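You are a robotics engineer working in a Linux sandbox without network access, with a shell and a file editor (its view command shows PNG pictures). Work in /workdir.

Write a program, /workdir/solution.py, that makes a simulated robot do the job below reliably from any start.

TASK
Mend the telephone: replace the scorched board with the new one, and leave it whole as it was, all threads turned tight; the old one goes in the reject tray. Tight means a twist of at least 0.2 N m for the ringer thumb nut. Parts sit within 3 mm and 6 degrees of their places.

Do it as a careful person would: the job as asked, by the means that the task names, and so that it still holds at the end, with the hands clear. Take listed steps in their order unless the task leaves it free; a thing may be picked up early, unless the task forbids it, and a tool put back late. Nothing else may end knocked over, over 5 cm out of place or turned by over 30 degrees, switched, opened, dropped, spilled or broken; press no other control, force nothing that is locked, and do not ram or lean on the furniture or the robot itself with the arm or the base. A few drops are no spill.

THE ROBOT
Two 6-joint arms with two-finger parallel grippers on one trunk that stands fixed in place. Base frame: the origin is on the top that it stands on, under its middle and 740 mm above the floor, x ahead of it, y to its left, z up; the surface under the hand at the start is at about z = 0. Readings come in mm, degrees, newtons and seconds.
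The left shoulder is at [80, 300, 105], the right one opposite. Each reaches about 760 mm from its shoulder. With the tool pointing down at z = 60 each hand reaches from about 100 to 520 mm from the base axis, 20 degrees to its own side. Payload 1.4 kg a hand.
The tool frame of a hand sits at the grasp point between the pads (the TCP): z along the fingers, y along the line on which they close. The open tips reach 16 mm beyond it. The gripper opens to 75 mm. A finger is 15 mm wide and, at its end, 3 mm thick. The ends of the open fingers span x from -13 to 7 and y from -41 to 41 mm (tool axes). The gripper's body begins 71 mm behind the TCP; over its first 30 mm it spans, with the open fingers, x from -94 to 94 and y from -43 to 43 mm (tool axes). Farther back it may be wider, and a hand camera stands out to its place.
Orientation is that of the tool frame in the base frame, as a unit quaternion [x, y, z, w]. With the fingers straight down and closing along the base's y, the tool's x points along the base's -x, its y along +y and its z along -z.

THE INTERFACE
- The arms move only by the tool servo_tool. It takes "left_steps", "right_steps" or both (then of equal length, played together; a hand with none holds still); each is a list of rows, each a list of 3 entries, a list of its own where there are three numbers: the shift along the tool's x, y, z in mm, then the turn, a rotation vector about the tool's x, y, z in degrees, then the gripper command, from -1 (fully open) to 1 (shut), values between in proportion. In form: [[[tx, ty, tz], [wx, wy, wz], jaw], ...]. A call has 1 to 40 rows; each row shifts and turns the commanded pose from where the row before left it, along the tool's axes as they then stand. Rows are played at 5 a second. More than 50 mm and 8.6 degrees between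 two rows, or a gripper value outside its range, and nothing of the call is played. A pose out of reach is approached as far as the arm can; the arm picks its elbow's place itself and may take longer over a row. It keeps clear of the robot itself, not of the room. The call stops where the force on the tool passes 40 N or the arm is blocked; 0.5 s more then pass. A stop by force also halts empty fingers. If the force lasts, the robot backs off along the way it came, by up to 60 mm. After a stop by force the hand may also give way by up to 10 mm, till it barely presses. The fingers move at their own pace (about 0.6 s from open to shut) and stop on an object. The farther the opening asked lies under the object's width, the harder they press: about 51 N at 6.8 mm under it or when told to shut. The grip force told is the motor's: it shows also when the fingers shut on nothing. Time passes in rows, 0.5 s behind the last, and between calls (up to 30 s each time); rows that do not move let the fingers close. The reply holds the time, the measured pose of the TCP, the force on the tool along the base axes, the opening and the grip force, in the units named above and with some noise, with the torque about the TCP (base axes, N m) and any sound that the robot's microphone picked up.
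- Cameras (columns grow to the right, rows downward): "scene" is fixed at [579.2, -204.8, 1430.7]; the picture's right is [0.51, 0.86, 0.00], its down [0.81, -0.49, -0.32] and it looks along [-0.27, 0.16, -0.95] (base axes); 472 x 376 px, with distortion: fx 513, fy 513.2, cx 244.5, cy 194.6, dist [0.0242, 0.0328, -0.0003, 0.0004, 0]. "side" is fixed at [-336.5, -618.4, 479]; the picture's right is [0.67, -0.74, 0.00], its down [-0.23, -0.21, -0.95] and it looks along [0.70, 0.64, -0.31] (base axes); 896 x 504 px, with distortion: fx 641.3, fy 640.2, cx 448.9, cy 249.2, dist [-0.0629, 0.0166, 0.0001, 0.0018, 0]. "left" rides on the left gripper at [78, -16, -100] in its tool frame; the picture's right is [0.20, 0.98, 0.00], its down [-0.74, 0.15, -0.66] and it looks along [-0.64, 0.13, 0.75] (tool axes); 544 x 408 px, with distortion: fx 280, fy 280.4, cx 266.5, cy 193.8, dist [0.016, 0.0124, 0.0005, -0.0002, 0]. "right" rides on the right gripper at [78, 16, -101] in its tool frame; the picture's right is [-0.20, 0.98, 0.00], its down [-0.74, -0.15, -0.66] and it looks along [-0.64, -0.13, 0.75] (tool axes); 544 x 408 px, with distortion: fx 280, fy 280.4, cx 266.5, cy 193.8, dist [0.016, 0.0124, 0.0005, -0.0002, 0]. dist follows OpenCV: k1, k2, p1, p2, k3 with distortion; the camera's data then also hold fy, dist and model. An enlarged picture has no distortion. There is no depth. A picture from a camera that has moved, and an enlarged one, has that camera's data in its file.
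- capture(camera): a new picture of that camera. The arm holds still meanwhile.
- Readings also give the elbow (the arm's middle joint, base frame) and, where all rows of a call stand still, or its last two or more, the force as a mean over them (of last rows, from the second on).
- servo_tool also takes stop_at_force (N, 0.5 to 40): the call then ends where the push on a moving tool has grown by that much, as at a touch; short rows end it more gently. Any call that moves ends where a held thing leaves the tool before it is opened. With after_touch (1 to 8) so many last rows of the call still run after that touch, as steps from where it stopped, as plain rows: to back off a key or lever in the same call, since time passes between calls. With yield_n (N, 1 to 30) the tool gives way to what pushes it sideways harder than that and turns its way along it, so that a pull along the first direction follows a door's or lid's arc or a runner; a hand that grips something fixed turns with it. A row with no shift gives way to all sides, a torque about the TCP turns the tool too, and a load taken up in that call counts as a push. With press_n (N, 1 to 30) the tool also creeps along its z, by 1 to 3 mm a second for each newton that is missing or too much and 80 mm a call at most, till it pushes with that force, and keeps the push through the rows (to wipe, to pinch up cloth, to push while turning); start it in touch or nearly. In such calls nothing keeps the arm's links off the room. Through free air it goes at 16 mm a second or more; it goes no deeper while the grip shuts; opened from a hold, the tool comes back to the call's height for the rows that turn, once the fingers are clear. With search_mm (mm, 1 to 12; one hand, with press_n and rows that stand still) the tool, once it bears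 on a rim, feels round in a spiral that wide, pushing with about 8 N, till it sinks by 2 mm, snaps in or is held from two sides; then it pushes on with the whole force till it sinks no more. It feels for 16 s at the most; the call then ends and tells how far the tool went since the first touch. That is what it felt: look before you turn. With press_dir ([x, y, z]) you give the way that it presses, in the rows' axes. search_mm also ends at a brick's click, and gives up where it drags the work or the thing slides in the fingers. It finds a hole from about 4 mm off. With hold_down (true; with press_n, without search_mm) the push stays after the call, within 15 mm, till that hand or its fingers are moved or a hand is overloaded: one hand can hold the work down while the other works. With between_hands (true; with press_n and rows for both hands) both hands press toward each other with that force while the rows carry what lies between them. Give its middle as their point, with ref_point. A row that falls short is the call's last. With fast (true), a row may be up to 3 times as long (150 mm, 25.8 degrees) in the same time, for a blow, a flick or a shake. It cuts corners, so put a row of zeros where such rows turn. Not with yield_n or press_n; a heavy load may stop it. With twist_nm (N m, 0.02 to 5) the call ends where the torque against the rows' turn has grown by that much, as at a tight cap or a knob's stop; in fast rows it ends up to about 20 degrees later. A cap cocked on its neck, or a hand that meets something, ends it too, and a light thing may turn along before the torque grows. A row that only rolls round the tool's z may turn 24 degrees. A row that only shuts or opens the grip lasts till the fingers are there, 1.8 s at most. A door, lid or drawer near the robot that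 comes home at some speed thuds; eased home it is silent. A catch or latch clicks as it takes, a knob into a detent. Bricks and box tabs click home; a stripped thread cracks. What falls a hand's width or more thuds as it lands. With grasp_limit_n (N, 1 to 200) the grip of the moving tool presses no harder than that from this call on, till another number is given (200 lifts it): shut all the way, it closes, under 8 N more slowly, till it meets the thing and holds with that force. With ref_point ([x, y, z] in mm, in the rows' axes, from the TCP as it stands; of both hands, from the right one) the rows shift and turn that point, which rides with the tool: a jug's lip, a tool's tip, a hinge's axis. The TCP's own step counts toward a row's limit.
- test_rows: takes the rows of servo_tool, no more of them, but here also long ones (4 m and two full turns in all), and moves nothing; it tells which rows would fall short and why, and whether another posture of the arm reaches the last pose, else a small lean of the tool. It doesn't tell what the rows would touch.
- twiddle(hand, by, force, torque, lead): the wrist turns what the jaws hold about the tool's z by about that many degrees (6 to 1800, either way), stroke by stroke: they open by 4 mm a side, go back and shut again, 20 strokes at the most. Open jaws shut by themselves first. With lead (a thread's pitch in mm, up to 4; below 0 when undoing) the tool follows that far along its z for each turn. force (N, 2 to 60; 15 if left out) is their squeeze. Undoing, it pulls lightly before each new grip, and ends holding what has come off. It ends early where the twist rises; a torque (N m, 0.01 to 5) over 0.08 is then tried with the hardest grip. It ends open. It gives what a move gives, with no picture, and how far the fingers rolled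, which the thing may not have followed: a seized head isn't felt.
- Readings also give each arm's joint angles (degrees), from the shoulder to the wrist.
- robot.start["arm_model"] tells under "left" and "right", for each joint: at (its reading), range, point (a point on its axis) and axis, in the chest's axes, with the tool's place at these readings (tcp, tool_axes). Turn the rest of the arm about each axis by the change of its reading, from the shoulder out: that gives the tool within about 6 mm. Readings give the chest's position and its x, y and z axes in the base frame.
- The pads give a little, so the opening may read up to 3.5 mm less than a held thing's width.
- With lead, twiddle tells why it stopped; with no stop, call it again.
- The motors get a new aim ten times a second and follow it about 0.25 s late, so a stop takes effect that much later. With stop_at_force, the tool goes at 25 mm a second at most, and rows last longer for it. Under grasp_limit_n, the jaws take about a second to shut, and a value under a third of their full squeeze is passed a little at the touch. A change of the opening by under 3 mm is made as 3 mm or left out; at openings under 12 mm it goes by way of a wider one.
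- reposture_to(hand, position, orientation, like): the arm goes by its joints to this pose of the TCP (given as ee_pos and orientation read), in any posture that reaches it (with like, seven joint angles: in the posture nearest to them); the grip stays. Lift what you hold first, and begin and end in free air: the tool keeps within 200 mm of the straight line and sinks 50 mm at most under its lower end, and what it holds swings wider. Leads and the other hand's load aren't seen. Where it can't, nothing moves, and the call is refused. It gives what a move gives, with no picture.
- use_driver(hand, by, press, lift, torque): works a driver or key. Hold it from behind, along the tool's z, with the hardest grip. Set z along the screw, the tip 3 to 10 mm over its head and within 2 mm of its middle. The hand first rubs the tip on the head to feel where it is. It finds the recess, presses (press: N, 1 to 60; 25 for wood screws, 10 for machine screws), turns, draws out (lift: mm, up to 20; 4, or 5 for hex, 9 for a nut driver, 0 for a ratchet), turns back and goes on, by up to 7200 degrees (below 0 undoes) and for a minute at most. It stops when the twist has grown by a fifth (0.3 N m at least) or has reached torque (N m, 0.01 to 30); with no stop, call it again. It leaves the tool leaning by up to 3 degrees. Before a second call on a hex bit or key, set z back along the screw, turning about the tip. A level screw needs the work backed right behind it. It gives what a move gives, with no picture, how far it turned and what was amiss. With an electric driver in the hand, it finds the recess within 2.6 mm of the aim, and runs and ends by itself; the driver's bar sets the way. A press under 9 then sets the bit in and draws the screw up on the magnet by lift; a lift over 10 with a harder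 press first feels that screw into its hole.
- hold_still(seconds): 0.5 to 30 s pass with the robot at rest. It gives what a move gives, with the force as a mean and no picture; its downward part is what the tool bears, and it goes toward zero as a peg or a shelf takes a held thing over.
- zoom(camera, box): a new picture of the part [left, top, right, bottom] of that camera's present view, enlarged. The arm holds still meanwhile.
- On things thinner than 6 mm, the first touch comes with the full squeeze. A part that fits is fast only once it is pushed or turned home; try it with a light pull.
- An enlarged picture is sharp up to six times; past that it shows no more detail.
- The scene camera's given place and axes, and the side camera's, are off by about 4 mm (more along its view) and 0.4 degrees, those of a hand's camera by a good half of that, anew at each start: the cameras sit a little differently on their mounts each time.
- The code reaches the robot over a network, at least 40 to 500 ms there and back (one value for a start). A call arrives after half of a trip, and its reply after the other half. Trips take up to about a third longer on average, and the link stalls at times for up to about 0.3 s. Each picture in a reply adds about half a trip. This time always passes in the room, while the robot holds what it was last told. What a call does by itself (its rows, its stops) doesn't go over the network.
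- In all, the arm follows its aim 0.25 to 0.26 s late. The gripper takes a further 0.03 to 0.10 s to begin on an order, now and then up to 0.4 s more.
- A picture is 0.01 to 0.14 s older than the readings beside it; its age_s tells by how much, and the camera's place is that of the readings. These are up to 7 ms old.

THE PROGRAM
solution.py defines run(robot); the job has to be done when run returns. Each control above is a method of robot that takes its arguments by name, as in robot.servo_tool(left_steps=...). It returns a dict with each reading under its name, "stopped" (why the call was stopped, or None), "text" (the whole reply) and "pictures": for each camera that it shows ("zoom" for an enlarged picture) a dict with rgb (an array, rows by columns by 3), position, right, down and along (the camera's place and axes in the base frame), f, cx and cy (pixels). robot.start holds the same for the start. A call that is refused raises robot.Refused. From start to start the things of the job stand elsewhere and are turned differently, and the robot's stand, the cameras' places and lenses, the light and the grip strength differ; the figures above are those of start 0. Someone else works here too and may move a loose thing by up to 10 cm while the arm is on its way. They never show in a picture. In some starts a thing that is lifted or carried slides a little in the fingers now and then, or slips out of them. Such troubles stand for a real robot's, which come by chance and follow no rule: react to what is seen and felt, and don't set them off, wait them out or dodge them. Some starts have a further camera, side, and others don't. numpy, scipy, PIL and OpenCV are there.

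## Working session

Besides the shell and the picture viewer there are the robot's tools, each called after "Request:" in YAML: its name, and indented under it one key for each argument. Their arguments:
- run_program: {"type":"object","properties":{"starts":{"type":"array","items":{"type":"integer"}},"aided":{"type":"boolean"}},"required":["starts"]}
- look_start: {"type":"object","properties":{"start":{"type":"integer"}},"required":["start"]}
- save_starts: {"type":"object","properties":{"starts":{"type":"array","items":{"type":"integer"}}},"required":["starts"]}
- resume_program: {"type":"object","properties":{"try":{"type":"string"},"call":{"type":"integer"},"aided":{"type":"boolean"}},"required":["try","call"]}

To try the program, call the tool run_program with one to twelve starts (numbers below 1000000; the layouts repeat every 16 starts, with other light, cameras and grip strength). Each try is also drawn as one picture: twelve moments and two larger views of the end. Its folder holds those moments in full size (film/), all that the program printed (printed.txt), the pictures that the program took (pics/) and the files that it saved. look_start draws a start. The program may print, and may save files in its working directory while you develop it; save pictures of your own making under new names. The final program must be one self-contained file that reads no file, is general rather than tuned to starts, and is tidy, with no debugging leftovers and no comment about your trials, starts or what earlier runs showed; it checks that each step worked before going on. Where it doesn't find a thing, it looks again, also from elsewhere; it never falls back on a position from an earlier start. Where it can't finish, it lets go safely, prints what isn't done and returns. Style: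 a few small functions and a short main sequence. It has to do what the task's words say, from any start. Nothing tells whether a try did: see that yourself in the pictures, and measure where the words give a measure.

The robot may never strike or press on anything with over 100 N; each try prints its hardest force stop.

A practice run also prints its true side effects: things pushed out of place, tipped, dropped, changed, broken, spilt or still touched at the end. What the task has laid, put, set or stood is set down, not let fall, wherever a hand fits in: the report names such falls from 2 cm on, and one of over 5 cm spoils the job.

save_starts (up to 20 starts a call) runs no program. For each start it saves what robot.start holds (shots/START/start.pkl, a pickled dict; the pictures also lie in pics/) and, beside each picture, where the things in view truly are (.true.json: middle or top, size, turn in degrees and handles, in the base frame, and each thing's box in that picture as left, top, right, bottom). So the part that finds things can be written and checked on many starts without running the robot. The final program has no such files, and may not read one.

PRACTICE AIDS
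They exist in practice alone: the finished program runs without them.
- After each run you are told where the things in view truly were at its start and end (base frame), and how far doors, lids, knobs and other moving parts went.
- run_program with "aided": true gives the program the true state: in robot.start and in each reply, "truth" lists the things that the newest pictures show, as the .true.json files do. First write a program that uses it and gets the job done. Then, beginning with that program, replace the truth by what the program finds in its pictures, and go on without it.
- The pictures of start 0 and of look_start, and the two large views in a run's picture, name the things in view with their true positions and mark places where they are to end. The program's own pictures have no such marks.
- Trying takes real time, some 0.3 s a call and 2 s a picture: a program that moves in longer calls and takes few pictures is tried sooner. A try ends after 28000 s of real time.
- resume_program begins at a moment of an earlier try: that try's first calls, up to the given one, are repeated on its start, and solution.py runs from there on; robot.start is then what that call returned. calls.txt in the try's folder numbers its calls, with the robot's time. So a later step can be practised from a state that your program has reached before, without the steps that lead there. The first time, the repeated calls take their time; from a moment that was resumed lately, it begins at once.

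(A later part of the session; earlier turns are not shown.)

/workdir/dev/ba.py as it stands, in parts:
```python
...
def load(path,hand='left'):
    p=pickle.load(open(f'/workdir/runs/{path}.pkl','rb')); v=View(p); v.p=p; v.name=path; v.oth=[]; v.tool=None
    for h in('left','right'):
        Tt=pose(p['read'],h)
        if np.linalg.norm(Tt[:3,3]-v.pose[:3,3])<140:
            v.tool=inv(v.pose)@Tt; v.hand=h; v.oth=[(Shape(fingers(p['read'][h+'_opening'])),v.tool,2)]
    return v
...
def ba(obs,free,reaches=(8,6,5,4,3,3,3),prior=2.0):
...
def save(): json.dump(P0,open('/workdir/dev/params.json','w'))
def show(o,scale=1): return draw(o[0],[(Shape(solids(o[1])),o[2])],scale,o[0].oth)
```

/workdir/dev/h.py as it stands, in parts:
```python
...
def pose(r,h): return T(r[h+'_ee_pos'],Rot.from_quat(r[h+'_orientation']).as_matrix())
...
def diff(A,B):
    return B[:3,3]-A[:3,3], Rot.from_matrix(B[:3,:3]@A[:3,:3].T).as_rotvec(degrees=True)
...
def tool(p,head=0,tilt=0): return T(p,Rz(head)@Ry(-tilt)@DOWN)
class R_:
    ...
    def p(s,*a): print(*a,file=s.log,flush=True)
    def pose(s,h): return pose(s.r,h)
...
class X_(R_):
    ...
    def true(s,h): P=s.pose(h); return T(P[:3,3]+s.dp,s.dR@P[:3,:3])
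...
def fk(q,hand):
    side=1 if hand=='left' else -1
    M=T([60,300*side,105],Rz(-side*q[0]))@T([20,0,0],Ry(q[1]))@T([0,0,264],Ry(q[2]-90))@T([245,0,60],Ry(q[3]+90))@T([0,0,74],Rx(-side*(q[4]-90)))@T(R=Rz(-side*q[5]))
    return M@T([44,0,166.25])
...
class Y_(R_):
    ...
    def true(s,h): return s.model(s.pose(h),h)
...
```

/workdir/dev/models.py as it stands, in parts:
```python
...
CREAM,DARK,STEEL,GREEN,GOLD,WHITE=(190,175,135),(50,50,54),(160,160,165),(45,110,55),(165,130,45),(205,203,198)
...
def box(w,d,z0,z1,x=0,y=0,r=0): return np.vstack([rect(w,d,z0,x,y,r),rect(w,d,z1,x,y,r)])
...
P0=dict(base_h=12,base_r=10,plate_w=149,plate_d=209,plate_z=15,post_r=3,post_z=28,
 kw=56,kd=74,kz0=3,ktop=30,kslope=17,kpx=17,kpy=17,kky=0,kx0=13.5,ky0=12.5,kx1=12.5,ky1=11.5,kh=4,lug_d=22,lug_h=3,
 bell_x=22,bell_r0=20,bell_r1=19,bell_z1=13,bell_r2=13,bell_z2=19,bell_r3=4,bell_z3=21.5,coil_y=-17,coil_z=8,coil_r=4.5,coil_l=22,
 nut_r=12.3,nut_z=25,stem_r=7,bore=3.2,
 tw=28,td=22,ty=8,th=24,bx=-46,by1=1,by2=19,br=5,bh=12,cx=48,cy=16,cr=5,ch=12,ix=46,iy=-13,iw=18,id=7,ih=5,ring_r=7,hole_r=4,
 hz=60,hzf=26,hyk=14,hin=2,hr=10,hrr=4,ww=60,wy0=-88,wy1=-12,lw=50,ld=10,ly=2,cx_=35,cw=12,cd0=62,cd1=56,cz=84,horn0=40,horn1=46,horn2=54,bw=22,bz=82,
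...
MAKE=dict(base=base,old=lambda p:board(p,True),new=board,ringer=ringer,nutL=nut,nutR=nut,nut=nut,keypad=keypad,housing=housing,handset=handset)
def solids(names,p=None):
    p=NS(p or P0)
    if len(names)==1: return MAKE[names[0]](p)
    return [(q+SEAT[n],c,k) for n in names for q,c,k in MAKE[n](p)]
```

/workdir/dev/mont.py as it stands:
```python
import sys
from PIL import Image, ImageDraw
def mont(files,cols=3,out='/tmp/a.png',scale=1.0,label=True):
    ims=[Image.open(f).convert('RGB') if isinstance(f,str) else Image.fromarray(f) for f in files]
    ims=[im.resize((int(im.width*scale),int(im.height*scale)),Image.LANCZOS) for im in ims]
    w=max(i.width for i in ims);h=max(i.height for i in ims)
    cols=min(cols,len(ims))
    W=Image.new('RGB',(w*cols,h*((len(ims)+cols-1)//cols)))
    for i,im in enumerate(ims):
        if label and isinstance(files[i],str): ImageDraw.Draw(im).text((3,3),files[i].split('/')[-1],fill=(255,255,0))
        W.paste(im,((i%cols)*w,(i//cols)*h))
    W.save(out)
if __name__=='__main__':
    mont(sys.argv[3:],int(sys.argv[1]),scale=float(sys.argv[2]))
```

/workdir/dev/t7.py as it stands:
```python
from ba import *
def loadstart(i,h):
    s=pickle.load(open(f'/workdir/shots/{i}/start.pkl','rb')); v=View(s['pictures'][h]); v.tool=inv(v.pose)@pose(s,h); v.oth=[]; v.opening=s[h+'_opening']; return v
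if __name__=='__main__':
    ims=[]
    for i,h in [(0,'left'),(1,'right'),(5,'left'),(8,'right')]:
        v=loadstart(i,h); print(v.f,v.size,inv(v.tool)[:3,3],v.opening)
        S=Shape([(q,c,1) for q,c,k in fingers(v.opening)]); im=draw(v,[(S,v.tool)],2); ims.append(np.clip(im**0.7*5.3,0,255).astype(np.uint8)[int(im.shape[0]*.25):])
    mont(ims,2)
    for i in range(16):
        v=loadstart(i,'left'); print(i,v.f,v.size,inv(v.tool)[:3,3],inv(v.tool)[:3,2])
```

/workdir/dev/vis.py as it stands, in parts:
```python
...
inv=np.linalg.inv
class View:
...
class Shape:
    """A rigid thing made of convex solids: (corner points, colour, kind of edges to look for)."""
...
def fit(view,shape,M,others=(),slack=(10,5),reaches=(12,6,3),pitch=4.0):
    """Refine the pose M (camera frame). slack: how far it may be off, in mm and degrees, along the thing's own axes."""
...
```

View /tmp/a.png

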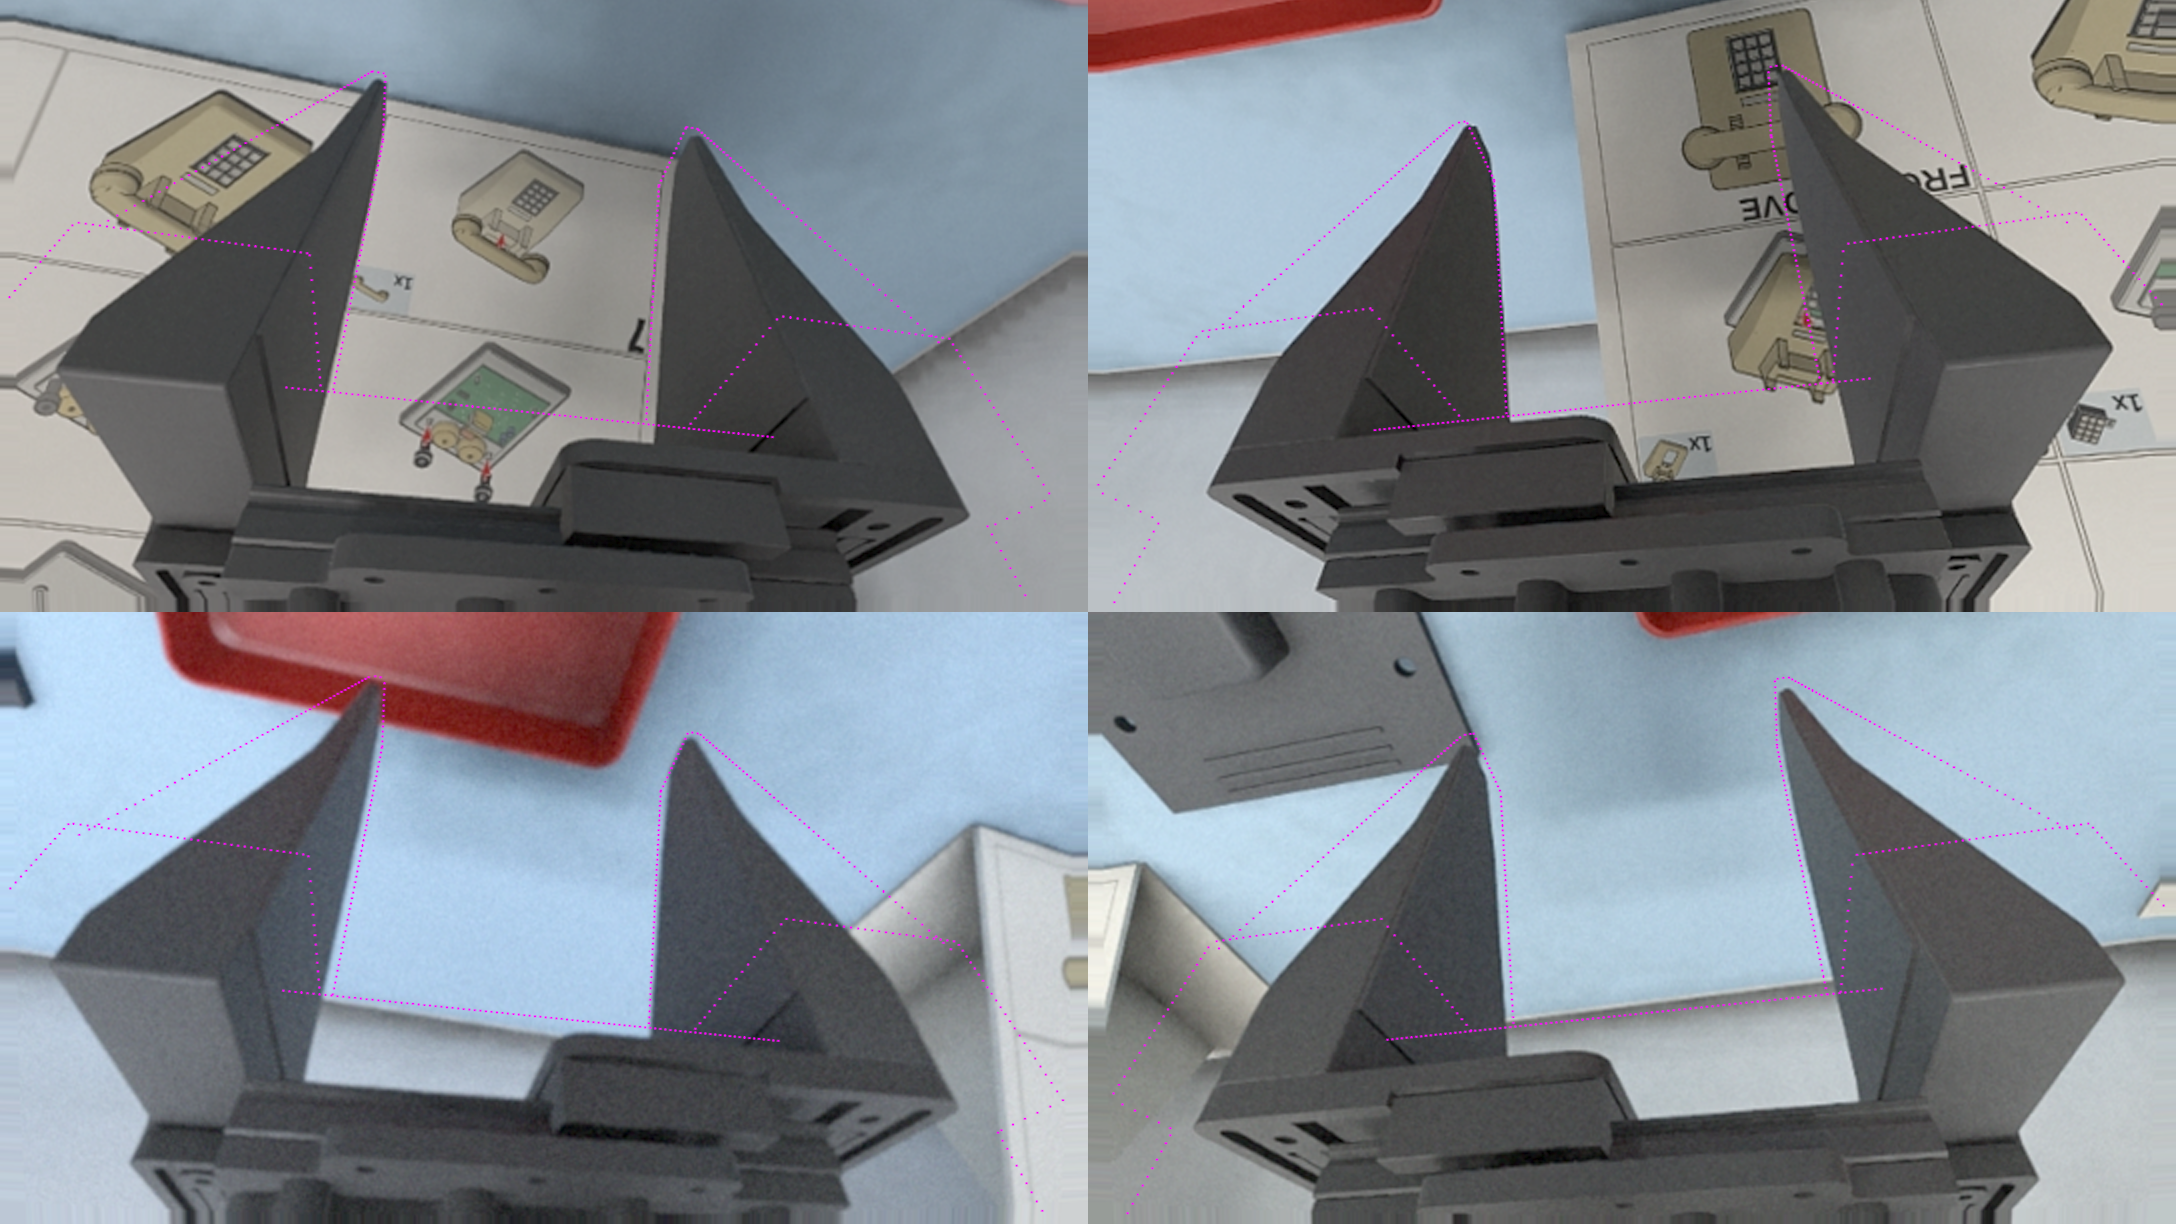

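```bash
cd /workdir/dev; cat >> models.py <<'E'
for k,v in dict(f0a=-12,f0b=5,f0t=2.5,f0z=15,f1z=-8,f1a=-27,f1b=7,f1t=6.5,f2z=-46,f2a=-53,f2b=9,f2t=24).items(): P0.setdefault(k,v)
def tips(p,opening=75):
    sec=lambda s,z,a,b,t:[[x,s*(opening/2+y),z] for x,y in[(a,0),(b,0),(b,t),(a,min(t,8))]]
    S=[]
    for s in(-1,1):
        A,B,C=sec(s,p.f0z,p.f0a,p.f0b,p.f0t),sec(s,p.f1z,p.f1a,p.f1b,p.f1t),sec(s,p.f2z,p.f2a,p.f2b,p.f2t)
        S+=[(np.array(A+B,float),DARK,1),(np.array(B+C,float),DARK,1)]
    return S
MAKE['tips']=tips
E
cat > t8.py <<'E'
from t7 import *
obs=[]
for i in range(16):
  for h in('left','right'):
    v=loadstart(i,h); v.oth=[(Shape([(box(130,200,-72,-44,-39,0),DARK,0)]),v.tool,0)]; obs.append([v,['tips'],v.tool.copy()])
for k in range(2):
  ba(obs,'f0a f0b f0t f1z f1a f1b f1t f2a f2b f2t'.split(),prior=2,reaches=(6,4,3,3))
  for o in obs: o[2]=o[0].tool.copy()
S=Shape(solids(['tips'])); out=[]
for o in obs:
    v=o[0]; M,q,N,H=fit(v,S,v.tool,v.oth,slack=(2,.25),reaches=(6,3,2)); o[2]=M; d=diff(inv(v.tool),inv(M)); out.append(np.r_[inv(v.tool)[:3,3],inv(M)[:3,3],d[1],q])
out=np.array(out); print(out[0::2][:8]); print(out[0::2].mean(0),out[0::2].std(0)); print(out[1::2].mean(0),out[1::2].std(0)); print((out[:,3:6]-out[:,:3]).mean(0),(out[:,3:6]-out[:,:3]).std(0),np.sqrt(np.diag(inv(H))))
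save()
mont([show(obs[k],2)[200:660] for k in(0,3,10,17)],2)
E
python3 t8.py
```

```text
6 0.44 4.06
4 0.523 0.92
3 0.544 0.38
3 0.552 0.29
{'f0a': (-12, -7.22), 'f0b': (5, 3.56), 'f0t': (2.5, 2.59), 'f1z': (-8, -9.03), 'f1a': (-27, -25.26), 'f1b': (7, 3.85), 'f1t': (6.5, 8.25), 'f2a': (-53, -53.0), 'f2b': (9, 7.15), 'f2t': (24, 22.87)}
6 0.535 1.83
4 0.549 0.18
3 0.545 0.17
3 0.547 0.06
{'f0a': (-7.22, -6.24), 'f0b': (3.56, 3.88), 'f0t': (2.59, 2.6), 'f1z': (-9.03, -8.3), 'f1a': (-25.26, -24.61), 'f1b': (3.85, 2.83), 'f1t': (8.25, 9.12), 'f2a': (-53.0, -53.0), 'f2b': (7.15, 6.17), 'f2t': (22.87, 24.58)}
[[  79.52  -16.7  -100.42   78.33  -17.54  -99.22    0.01   -0.03    0.01    0.37]
 [  78.21  -17.2  -100.5    76.35  -18.89 -101.81    0.03   -0.     -0.02    0.23]
 [  78.69  -15.06 -100.49   77.9   -17.12 -101.2     0.02   -0.01   -0.      0.23]
 [  77.02  -16.71 -100.71   76.88  -15.41  -99.87   -0.01   -0.02    0.      0.4 ]
 [  77.73  -15.04 -100.8    77.41  -14.44  -99.76   -0.01   -0.02    0.      0.3 ]
 [  77.42  -16.81 -100.63   77.06  -16.34 -100.37   -0.03   -0.02    0.02    0.37]
 [  78.52  -17.61 -100.6    78.93  -14.32 -101.     -0.04   -0.02    0.01    0.38]
 [  77.11  -16.8  -100.42   78.37  -15.77 -101.48   -0.02   -0.01   -0.      0.38]]
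[  77.98  -16.32 -100.54   77.05  -16.21 -100.2    -0.     -0.02    0.      0.35] [0.82 0.85 0.16 1.42 1.33 1.22 0.03 0.01 0.02 0.05]
[  78.3    16.32 -100.87   77.54   16.17 -100.76    0.03   -0.02   -0.02    0.36] [0.41 0.45 0.18 1.07 0.79 1.12 0.02 0.01 0.01 0.07]
[-0.85 -0.02  0.22] [1.2 1.3 1.2] [0.42 0.22 0.81 0.   0.   0.  ]
```

View /tmp/a.png

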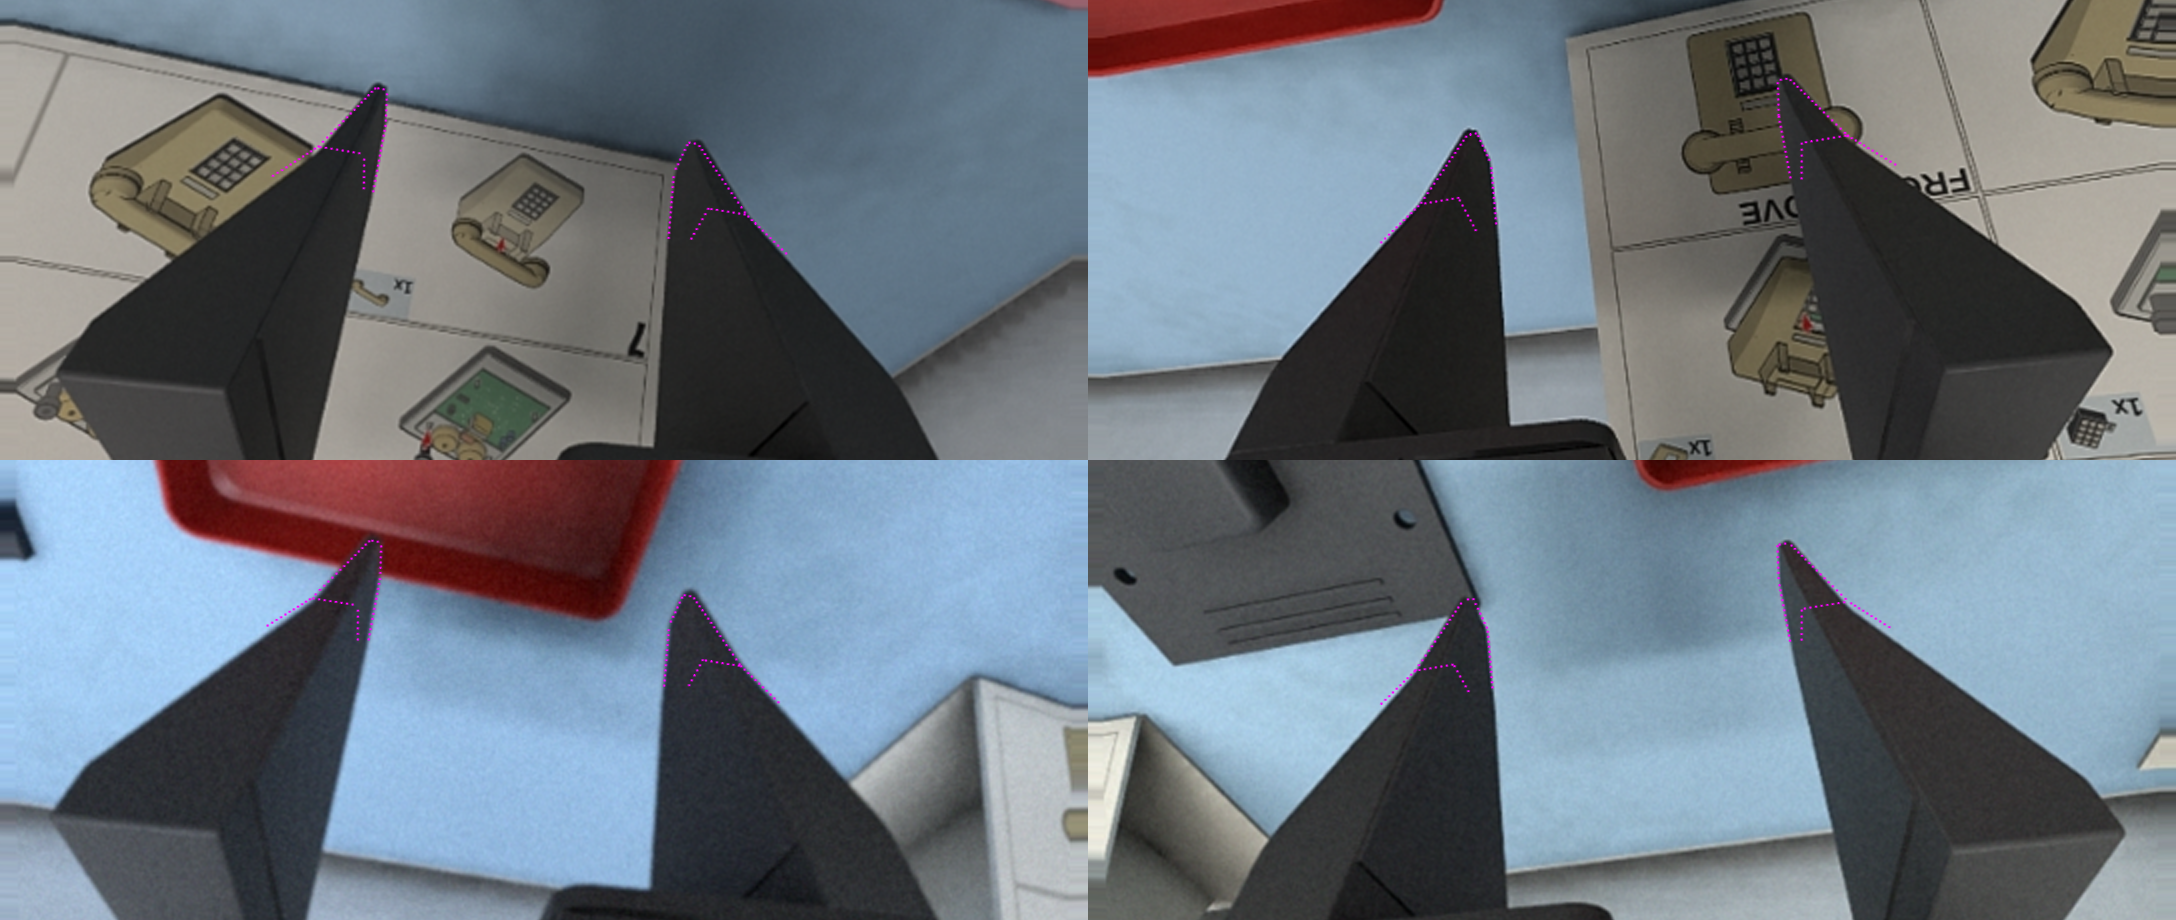

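```bash
cd /workdir/dev; cat > t9.py <<'E'
from ba import *
import glob
for f in sorted(glob.glob('/workdir/runs/008_start0/*.pkl')+glob.glob('/workdir/runs/014_start0/n*.pkl')+glob.glob('/workdir/runs/005_start0/h*.pkl'))[:40:2]:
    try: v=load(f[14:-4])
    except Exception as e: continue
    if v.tool is not None: print(v.name,inv(v.tool)[:3,3],inv(v.tool)[:3,2]*100,v.p.get('age_s'))
s=pickle.load(open('/workdir/shots/0/start.pkl','rb')); print({k:v for k,v in s.items() if k not in('pictures','text','arm_model','truth')}); print({k:v for k,v in s['pictures']['left'].items() if k!='rgb'})
E
python3 t9.py
```

```text
005_start0/h0 [  79.17  -16.46 -100.47] [-64.36  13.31  75.37] 0.041
005_start0/h2 [  77.82  -17.71 -100.62] [-64.31  13.47  75.38] 0.047
005_start0/h4 [  78.04  -17.   -100.52] [-64.49  13.25  75.27] 0.033
005_start0/h6 [  78.18  -17.2  -100.69] [-64.49  13.33  75.26] 0.049
008_start0/c0 [  77.4   -17.06 -100.73] [-64.32  13.51  75.37] 0.028
008_start0/c10 [  78.51  -17.13 -100.72] [-64.42  13.25  75.33] 0.04
008_start0/c12 [  79.05  -16.64 -100.95] [-64.28  13.22  75.45] 0.052
008_start0/c14 [  78.9   -17.15 -100.6 ] [-64.38  13.36  75.34] 0.028
008_start0/c16 [  78.77  -17.16 -101.01] [-64.43  13.41  75.29] 0.046
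008_start0/c18 [  78.8   -17.31 -100.64] [-64.46  13.35  75.28] 0.034
008_start0/c2 [  77.54  -16.94 -100.53] [-64.48  13.37  75.26] 0.054
008_start0/c21 [  79.34  -16.82 -100.44] [-64.33  13.31  75.39] 0.023
008_start0/c23 [  79.03  -15.86 -100.32] [-64.34  13.31  75.39] 0.025
008_start0/c25 [  78.57  -15.67 -100.08] [-64.14  13.48  75.53] 0.033
008_start0/c27 [  79.44  -16.98 -100.56] [-64.37  13.36  75.35] 0.022
008_start0/c29 [  79.27  -16.06 -100.46] [-64.37  13.24  75.37] 0.033
008_start0/c30 [  79.16  -15.5  -100.51] [-64.33  13.18  75.42] 0.037
008_start0/c32 [  79.23  -16.32 -101.06] [-64.4   13.08  75.38] 0.045
008_start0/c34 [  79.11  -15.52 -100.53] [-64.42  13.15  75.35] 0.041
008_start0/c4 [  77.17  -17.   -101.19] [-64.26  13.58  75.41] 0.052
{'stopped': None, 'time': 0.0, 'left_ee_pos': [395.3, 296.9, 120.4], 'left_orientation': [0.0, 1.0, -0.002, -0.009], 'left_force': [-0.4, -0.7, -0.5], 'left_ft_torque': [0.0, -0.01, 0.01], 'left_opening': 75.0, 'left_finger_force': 0.1, 'left_joint angles': [0.4, 25.1, 0.0, 75.2, 80.8, 89.8, 0.4], 'left_elbow': [192.0, 299.1, 344.1], 'right_ee_pos': [396.6, -296.8, 122.0], 'right_orientation': [0.001, 1.0, 0.003, -0.013], 'right_force': [0.1, 0.3, 0.1], 'right_ft_torque': [-0.01, 0.02, -0.03], 'right_opening': 75.0, 'right_finger_force': 0.1, 'right_joint angles': [0.4, 25.9, 0.0, 73.7, 82.0, 89.7, 0.5], 'right_elbow': [195.1, -299.3, 343.1], 'chest position': [0.0, -0.2, 105.1], 'chest axes': [[1.0, 0.0, 0.0], [0.0, 1.0, 0.0], [0.0, 0.0, 1.0]]}
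{'position': array([317.6, 280.6, 222.3]), 'right': array([-0.2 ,  0.98, -0.  ]), 'down': array([0.75, 0.16, 0.64]), 'along': array([ 0.63,  0.13, -0.77]), 'f': 280.0, 'cx': 266.5, 'cy': 193.8, 'fy': 280.4, 'dist': array([ 0.02,  0.01,  0.  , -0.  ,  0.  ]), 'model': 'radial', 'age_s': 0.032}
```

```bash
cd /workdir/dev; cat > t10.py <<'E'
from ba import *
# top-down rectified maps with truth
ims=[]
for i in range(16):
    s=pickle.load(open(f'/workdir/shots/{i}/start.pkl','rb')); v=View(s['pictures']['scene'])
    tr=json.load(open(f'/workdir/shots/{i}/pics/000_scene.true.json'))
    tr=tr['things'] if isinstance(tr,dict) else tr
    ty=[t for t in tr if t['name']=='reject tray' and 'centre' in t][0]['centre'][1]
    X,Y=np.meshgrid(np.arange(850,-250,-3.),np.arange(ty+1050,ty-450,-3.),indexing='ij'); P=put(inv(v.pose),np.stack([X,Y,0*X],-1)); uv=v.pix(P).astype(np.float32)
    im=cv2.remap(v.rgb,uv[...,0],uv[...,1],cv2.INTER_LINEAR)
    for x in range(-200,850,100): im[int((850-x)/3),::6]=(255,255,0) if x else (255,0,0)
    for y in range(-400,1050,100): im[::6,int((1050-y)/3)]=(255,255,0) if y else (255,0,0)
    ims.append(im)
    print(i,ty,[(t['centre'],t['yaw'],t['size']) for t in tr if t['name']=='leaflet' and 'centre' in t])
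mont(ims,4)
E
python3 t10.py
```

```text
0 -250.0 [([576.0, 180.0, 133.0], -87.0, [420.0, 193.0, 265.0])]
1 -450.0 [([520.0, -111.0, 133.0], -87.0, [420.0, 193.0, 265.0])]
2 -250.0 [([614.0, 170.0, 133.0], -86.0, [420.0, 193.0, 265.0])]
3 -450.0 [([556.0, -81.0, 133.0], -90.0, [420.0, 193.0, 265.0])]
4 50.0 [([629.0, -540.0, 133.0], -90.0, [420.0, 193.0, 265.0])]
5 250.0 [([629.0, -340.0, 133.0], -90.0, [420.0, 193.0, 265.0])]
6 -450.0 [([618.0, -45.0, 133.0], -86.0, [420.0, 193.0, 265.0])]
7 150.0 [([529.0, -440.0, 133.0], -90.0, [420.0, 193.0, 265.0]), ([414.0, 505.0, 133.0], -89.0, [420.0, 193.0, 265.0])]
8 -200.0 [([571.0, 194.0, 133.0], -94.0, [420.0, 193.0, 265.0])]
9 -350.0 [([590.0, 4.0, 133.0], -92.0, [420.0, 193.0, 265.0])]
10 -450.0 [([583.0, -16.0, 133.0], -88.0, [420.0, 193.0, 265.0])]
11 -250.0 [([592.0, 164.0, 133.0], -85.0, [420.0, 193.0, 265.0])]
12 -450.0 [([582.0, 33.0, 133.0], -102.0, [420.0, 193.0, 265.0])]
13 -450.0 [([623.0, -125.0, 133.0], -94.0, [420.0, 193.0, 265.0])]
14 -400.0 [([576.0, -8.0, 133.0], -90.0, [420.0, 193.0, 265.0])]
15 -150.0 [([554.0, 292.0, 133.0], -104.0, [420.0, 193.0, 265.0])]
```

View /tmp/a.png

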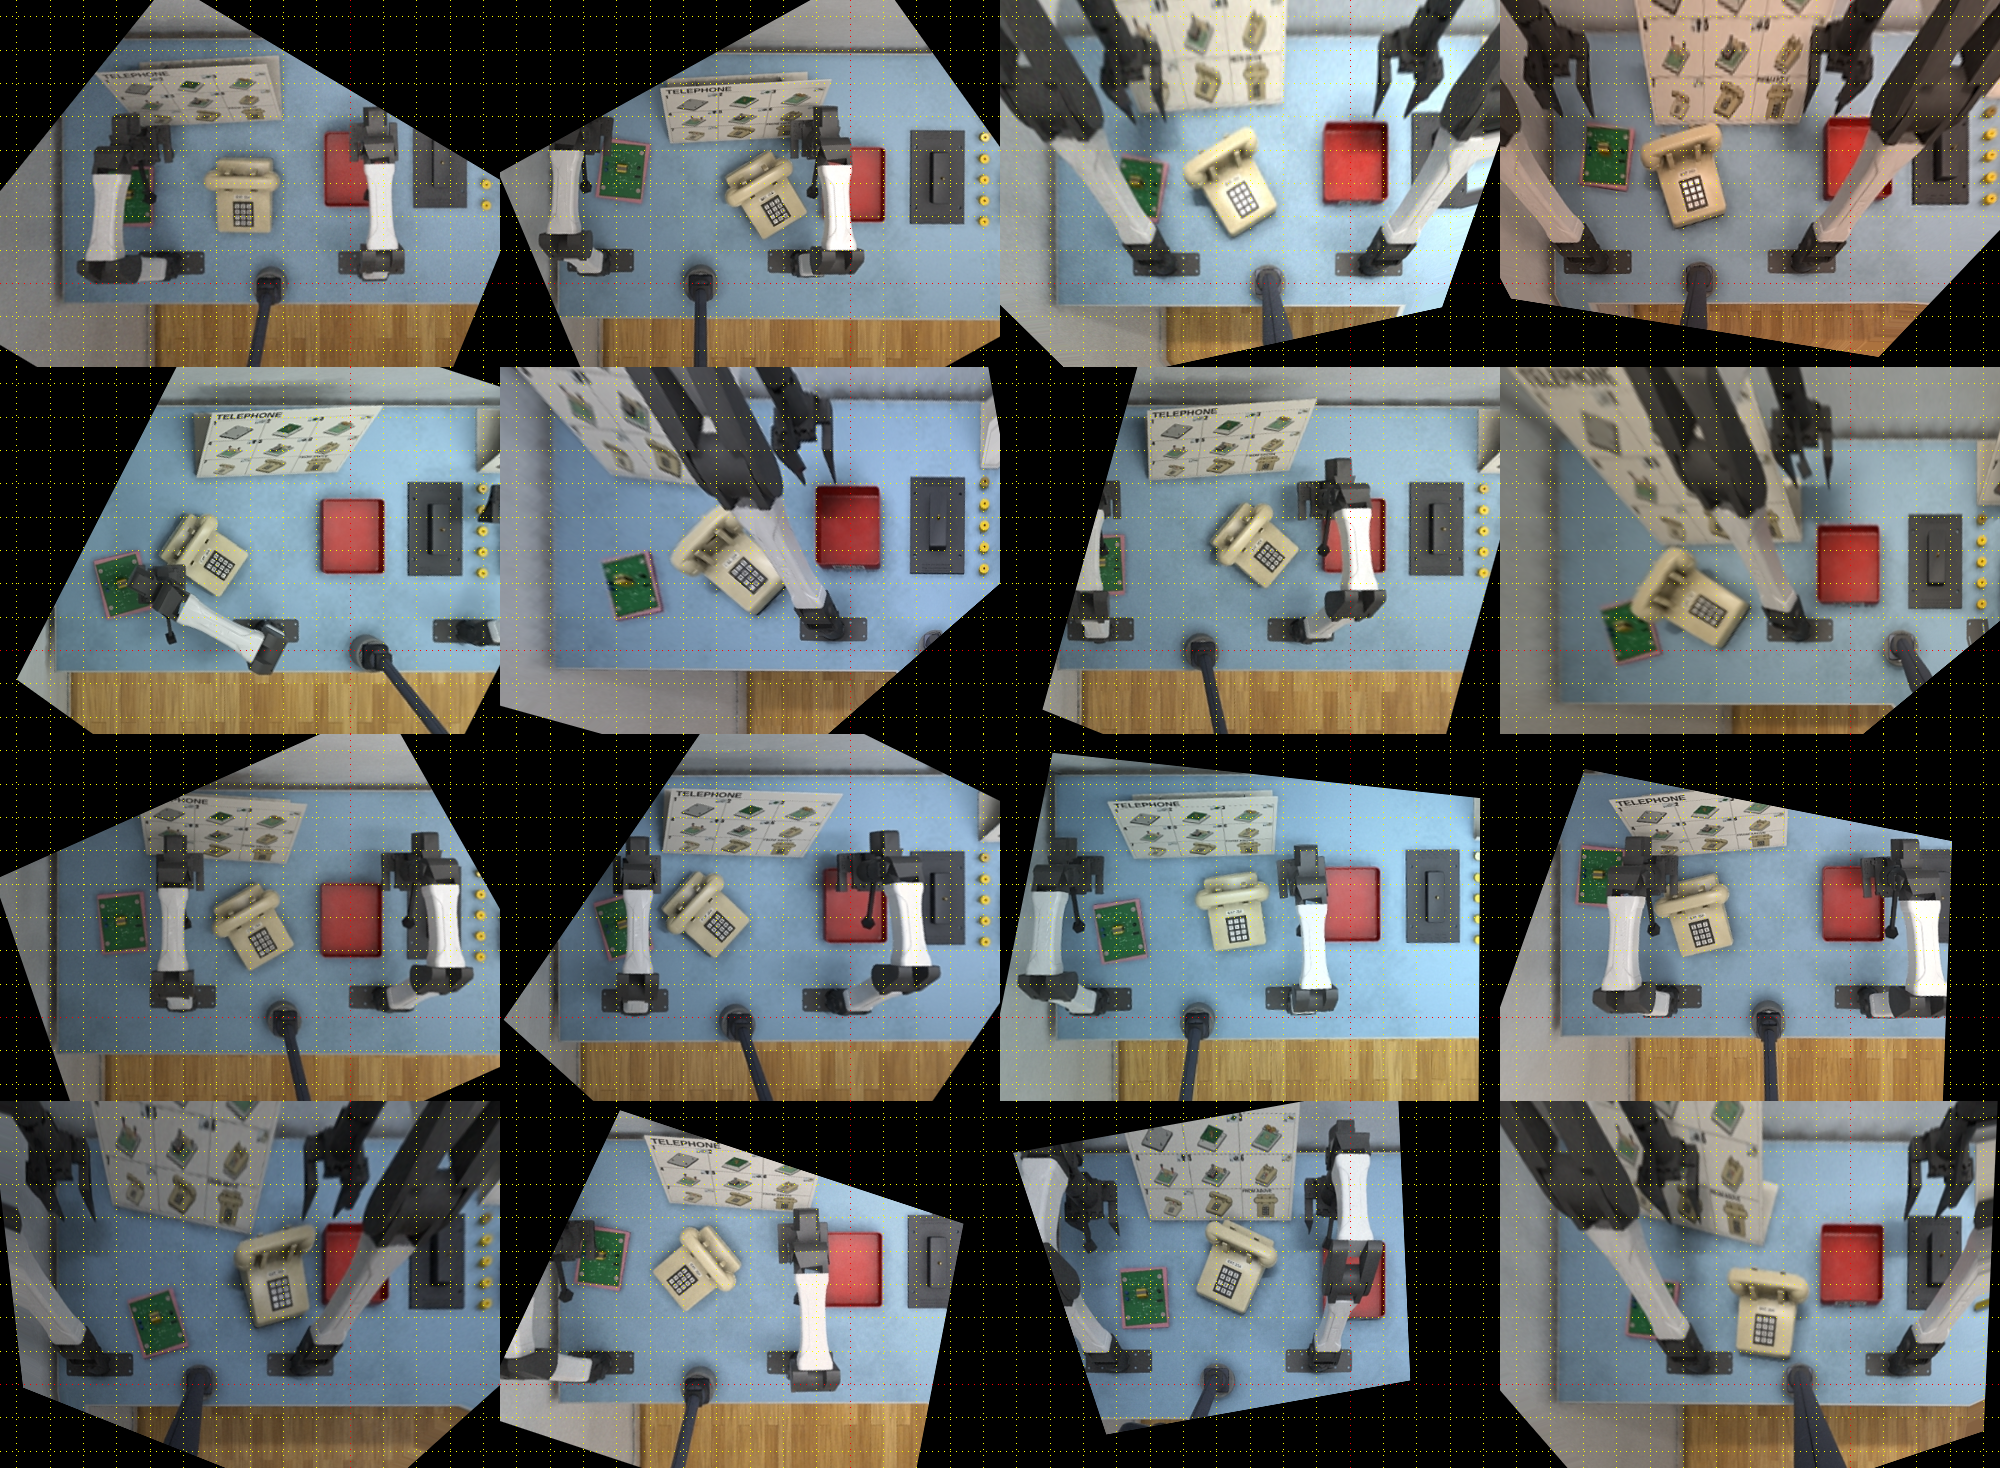

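```bash
cd /workdir/dev
cat > t9.py <<'E'
from ba import *
import glob
from h import fk,ik
from scipy.optimize import least_squares
D=[]
for f in sorted(glob.glob('/workdir/runs/008_start0/c*.pkl')):
    v=load(f[14:-4]); r=v.p['read']; q=np.array(r['left_joint angles'])[[0,1,3,4,5,6]]; D.append((q,pose(r,'left'),v.pose))
for i in range(16):
    s=pickle.load(open(f'/workdir/shots/{i}/start.pkl','rb')); v=View(s['pictures']['left']); q=np.array(s['left_joint angles'])[[0,1,3,4,5,6]]; D.append((q,pose(s,'left'),v.pose))
a=np.array([(inv(fk(q,'left'))@A)[:3,3] for q,A,C in D]); c=np.array([(inv(fk(q,'left'))@C)[:3,3] for q,A,C in D]); w=np.array([(inv(A)@C)[:3,3] for q,A,C in D])
n=len(D)-16
print(a[:n].mean(0),a[:n].std(0),c[:n].mean(0),c[:n].std(0),w[:n].std(0))
print(a[n:].mean(0),a[n:].std(0),c[n:].mean(0),c[n:].std(0),w[n:].std(0))
for k in list(range(0,n,3))+list(range(n,n+8)): print(D[k][0],D[k][1][:3,3],a[k],c[k]-c.mean(0), D[k][1][:3,:3]@(w[k]-[78.2,-16.3,-100.6]))
E
python3 t9.py
```

```text
[-0.05  0.06  0.03] [0.23 0.21 0.21] [  78.63  -16.6  -100.63] [0.64 0.63 0.31] [0.61 0.65 0.25]
[-0.05  0.01  0.05] [0.25 0.21 0.27] [  77.91  -16.25 -100.52] [0.85 0.85 0.18] [0.82 0.85 0.16]
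[ 57.7   6.3  94.2  75.3  94.  -78.6] [271.5  67.1 145.1] [-0.37  0.35 -0.17] [-1.32 -0.13 -0.28] [-1.11  0.    0.02]
[ 43.    1.4 100.5  68.8  73.  -37.5] [251.5  90.  133.7] [-0.15  0.18  0.15] [-0.23 -0.87  0.29] [-1.21 -0.06 -0.02]
[ 50.2  -5.1 104.6  64.4  97.1  30.1] [237.2  85.6 143.9] [ 0.19  0.41 -0.06] [ 0.59 -0.28 -0.13] [-0.92 -0.59 -0.18]
[51.4  1.3 93.3 79.8 96.9 27.6] [221.9  96.6 165.2] [-0.16 -0.17 -0.25] [ 0.79 -0.32 -0.22] [-1.02 -0.02  0.  ]
[ 52.6   5.   91.2  81.8  81.7 -67. ] [245.6  83.6 156.3] [-0.15  0.19  0.1 ] [-1.17 -0.37  0.06] [-0.88 -0.26  0.04]
[ 24.7  -1.  100.4  73.8  74.4  79.9] [283.4 102.4 166.6] [-0.17  0.05 -0.35] [ 0.47  1.16 -0.18] [-1.23 -0.1  -0.07]
[40.3  6.  94.6 71.2 90.7 74.2] [279.3  61.  141.1] [0.17 0.1  0.34] [0.42 0.83 0.95] [-0.59  0.27 -0.62]
[49.4 11.6 89.6 77.3 95.3 60.2] [244.   50.3 131.1] [0.25 0.14 0.2 ] [ 0.76 -0.58 -0.01] [-0.65 -0.78  0.13]
[35.4  8.  92.6 76.5 80.  79.7] [273.6  60.9 149.9] [-0.39 -0.16  0.08] [0.35 0.75 0.17] [-1.25 -0.1   0.  ]
[ 48.6  -2.2 100.6  76.2  96.8  79.5] [225.2  77.8 148. ] [-0.16  0.16  0.51] [0.12 0.37 0.55] [-0.55  0.12  0.01]
[ 66.9   4.4  97.6  81.9 103.2 -67.5] [233.4  91.1 151.1] [-0.    0.02 -0.03] [-1.17 -0.4  -0.58] [-1.31 -0.31  0.31]
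[ 44.3  10.9  84.7  77.5  78.5 -18.8] [266.1  71.6 156.6] [ 0.02 -0.2   0.47] [-0.35 -0.25  0.65] [-0.27 -0.32 -0.13]
[ 0.4 25.1 75.2 80.8 89.8  0.4] [395.3 296.9 120.4] [-0.14  0.13 -0.47] [ 1.09 -0.02 -0.2 ] [-1.32 -0.41 -0.16]
[ 0.4 25.3 73.7 81.7 89.8  0.4] [397.4 296.6 124.7] [-0.16 -0.16  0.22] [-0.33 -0.8   0.33] [-0.01 -0.9  -0.1 ]
[ 0.4 25.2 77.4 78.1 89.6  0.3] [397.5 296.3 108.9] [0.14 0.05 0.4 ] [0.25 1.61 0.35] [-0.49  1.24 -0.11]
[ 0.4 25.2 75.8 79.9 89.8  0.4] [396.4 296.7 116.6] [ 0.17 -0.06 -0.1 ] [-1.24 -0.21 -0.25] [ 1.18 -0.41  0.1 ]
[-61.9  20.8  81.4  77.1  90.1 -61.8] [189.2 625.6 118.2] [0.27 0.18 0.05] [-0.44  1.58 -0.17] [0.47 1.26 0.22]
[ 0.4 25.2 75.6 80.  89.7  0.4] [397.  296.8 117.1] [-0.06  0.33  0.19] [-1.05  0.11  0.15] [ 0.78 -0.51  0.02]
[ 0.4 25.1 76.  79.9 89.7  0.4] [396.  296.7 116.2] [-0.25  0.22  0.13] [-0.18 -0.8   0.08] [-0.32 -1.31  0.01]
[11.9 24.8 74.1 81.7 89.7 11.9] [387.1 220.7 126.2] [ 0.12 -0.18  0.09] [-1.25 -0.38  0.21] [ 1.09 -0.5  -0.2 ]
```

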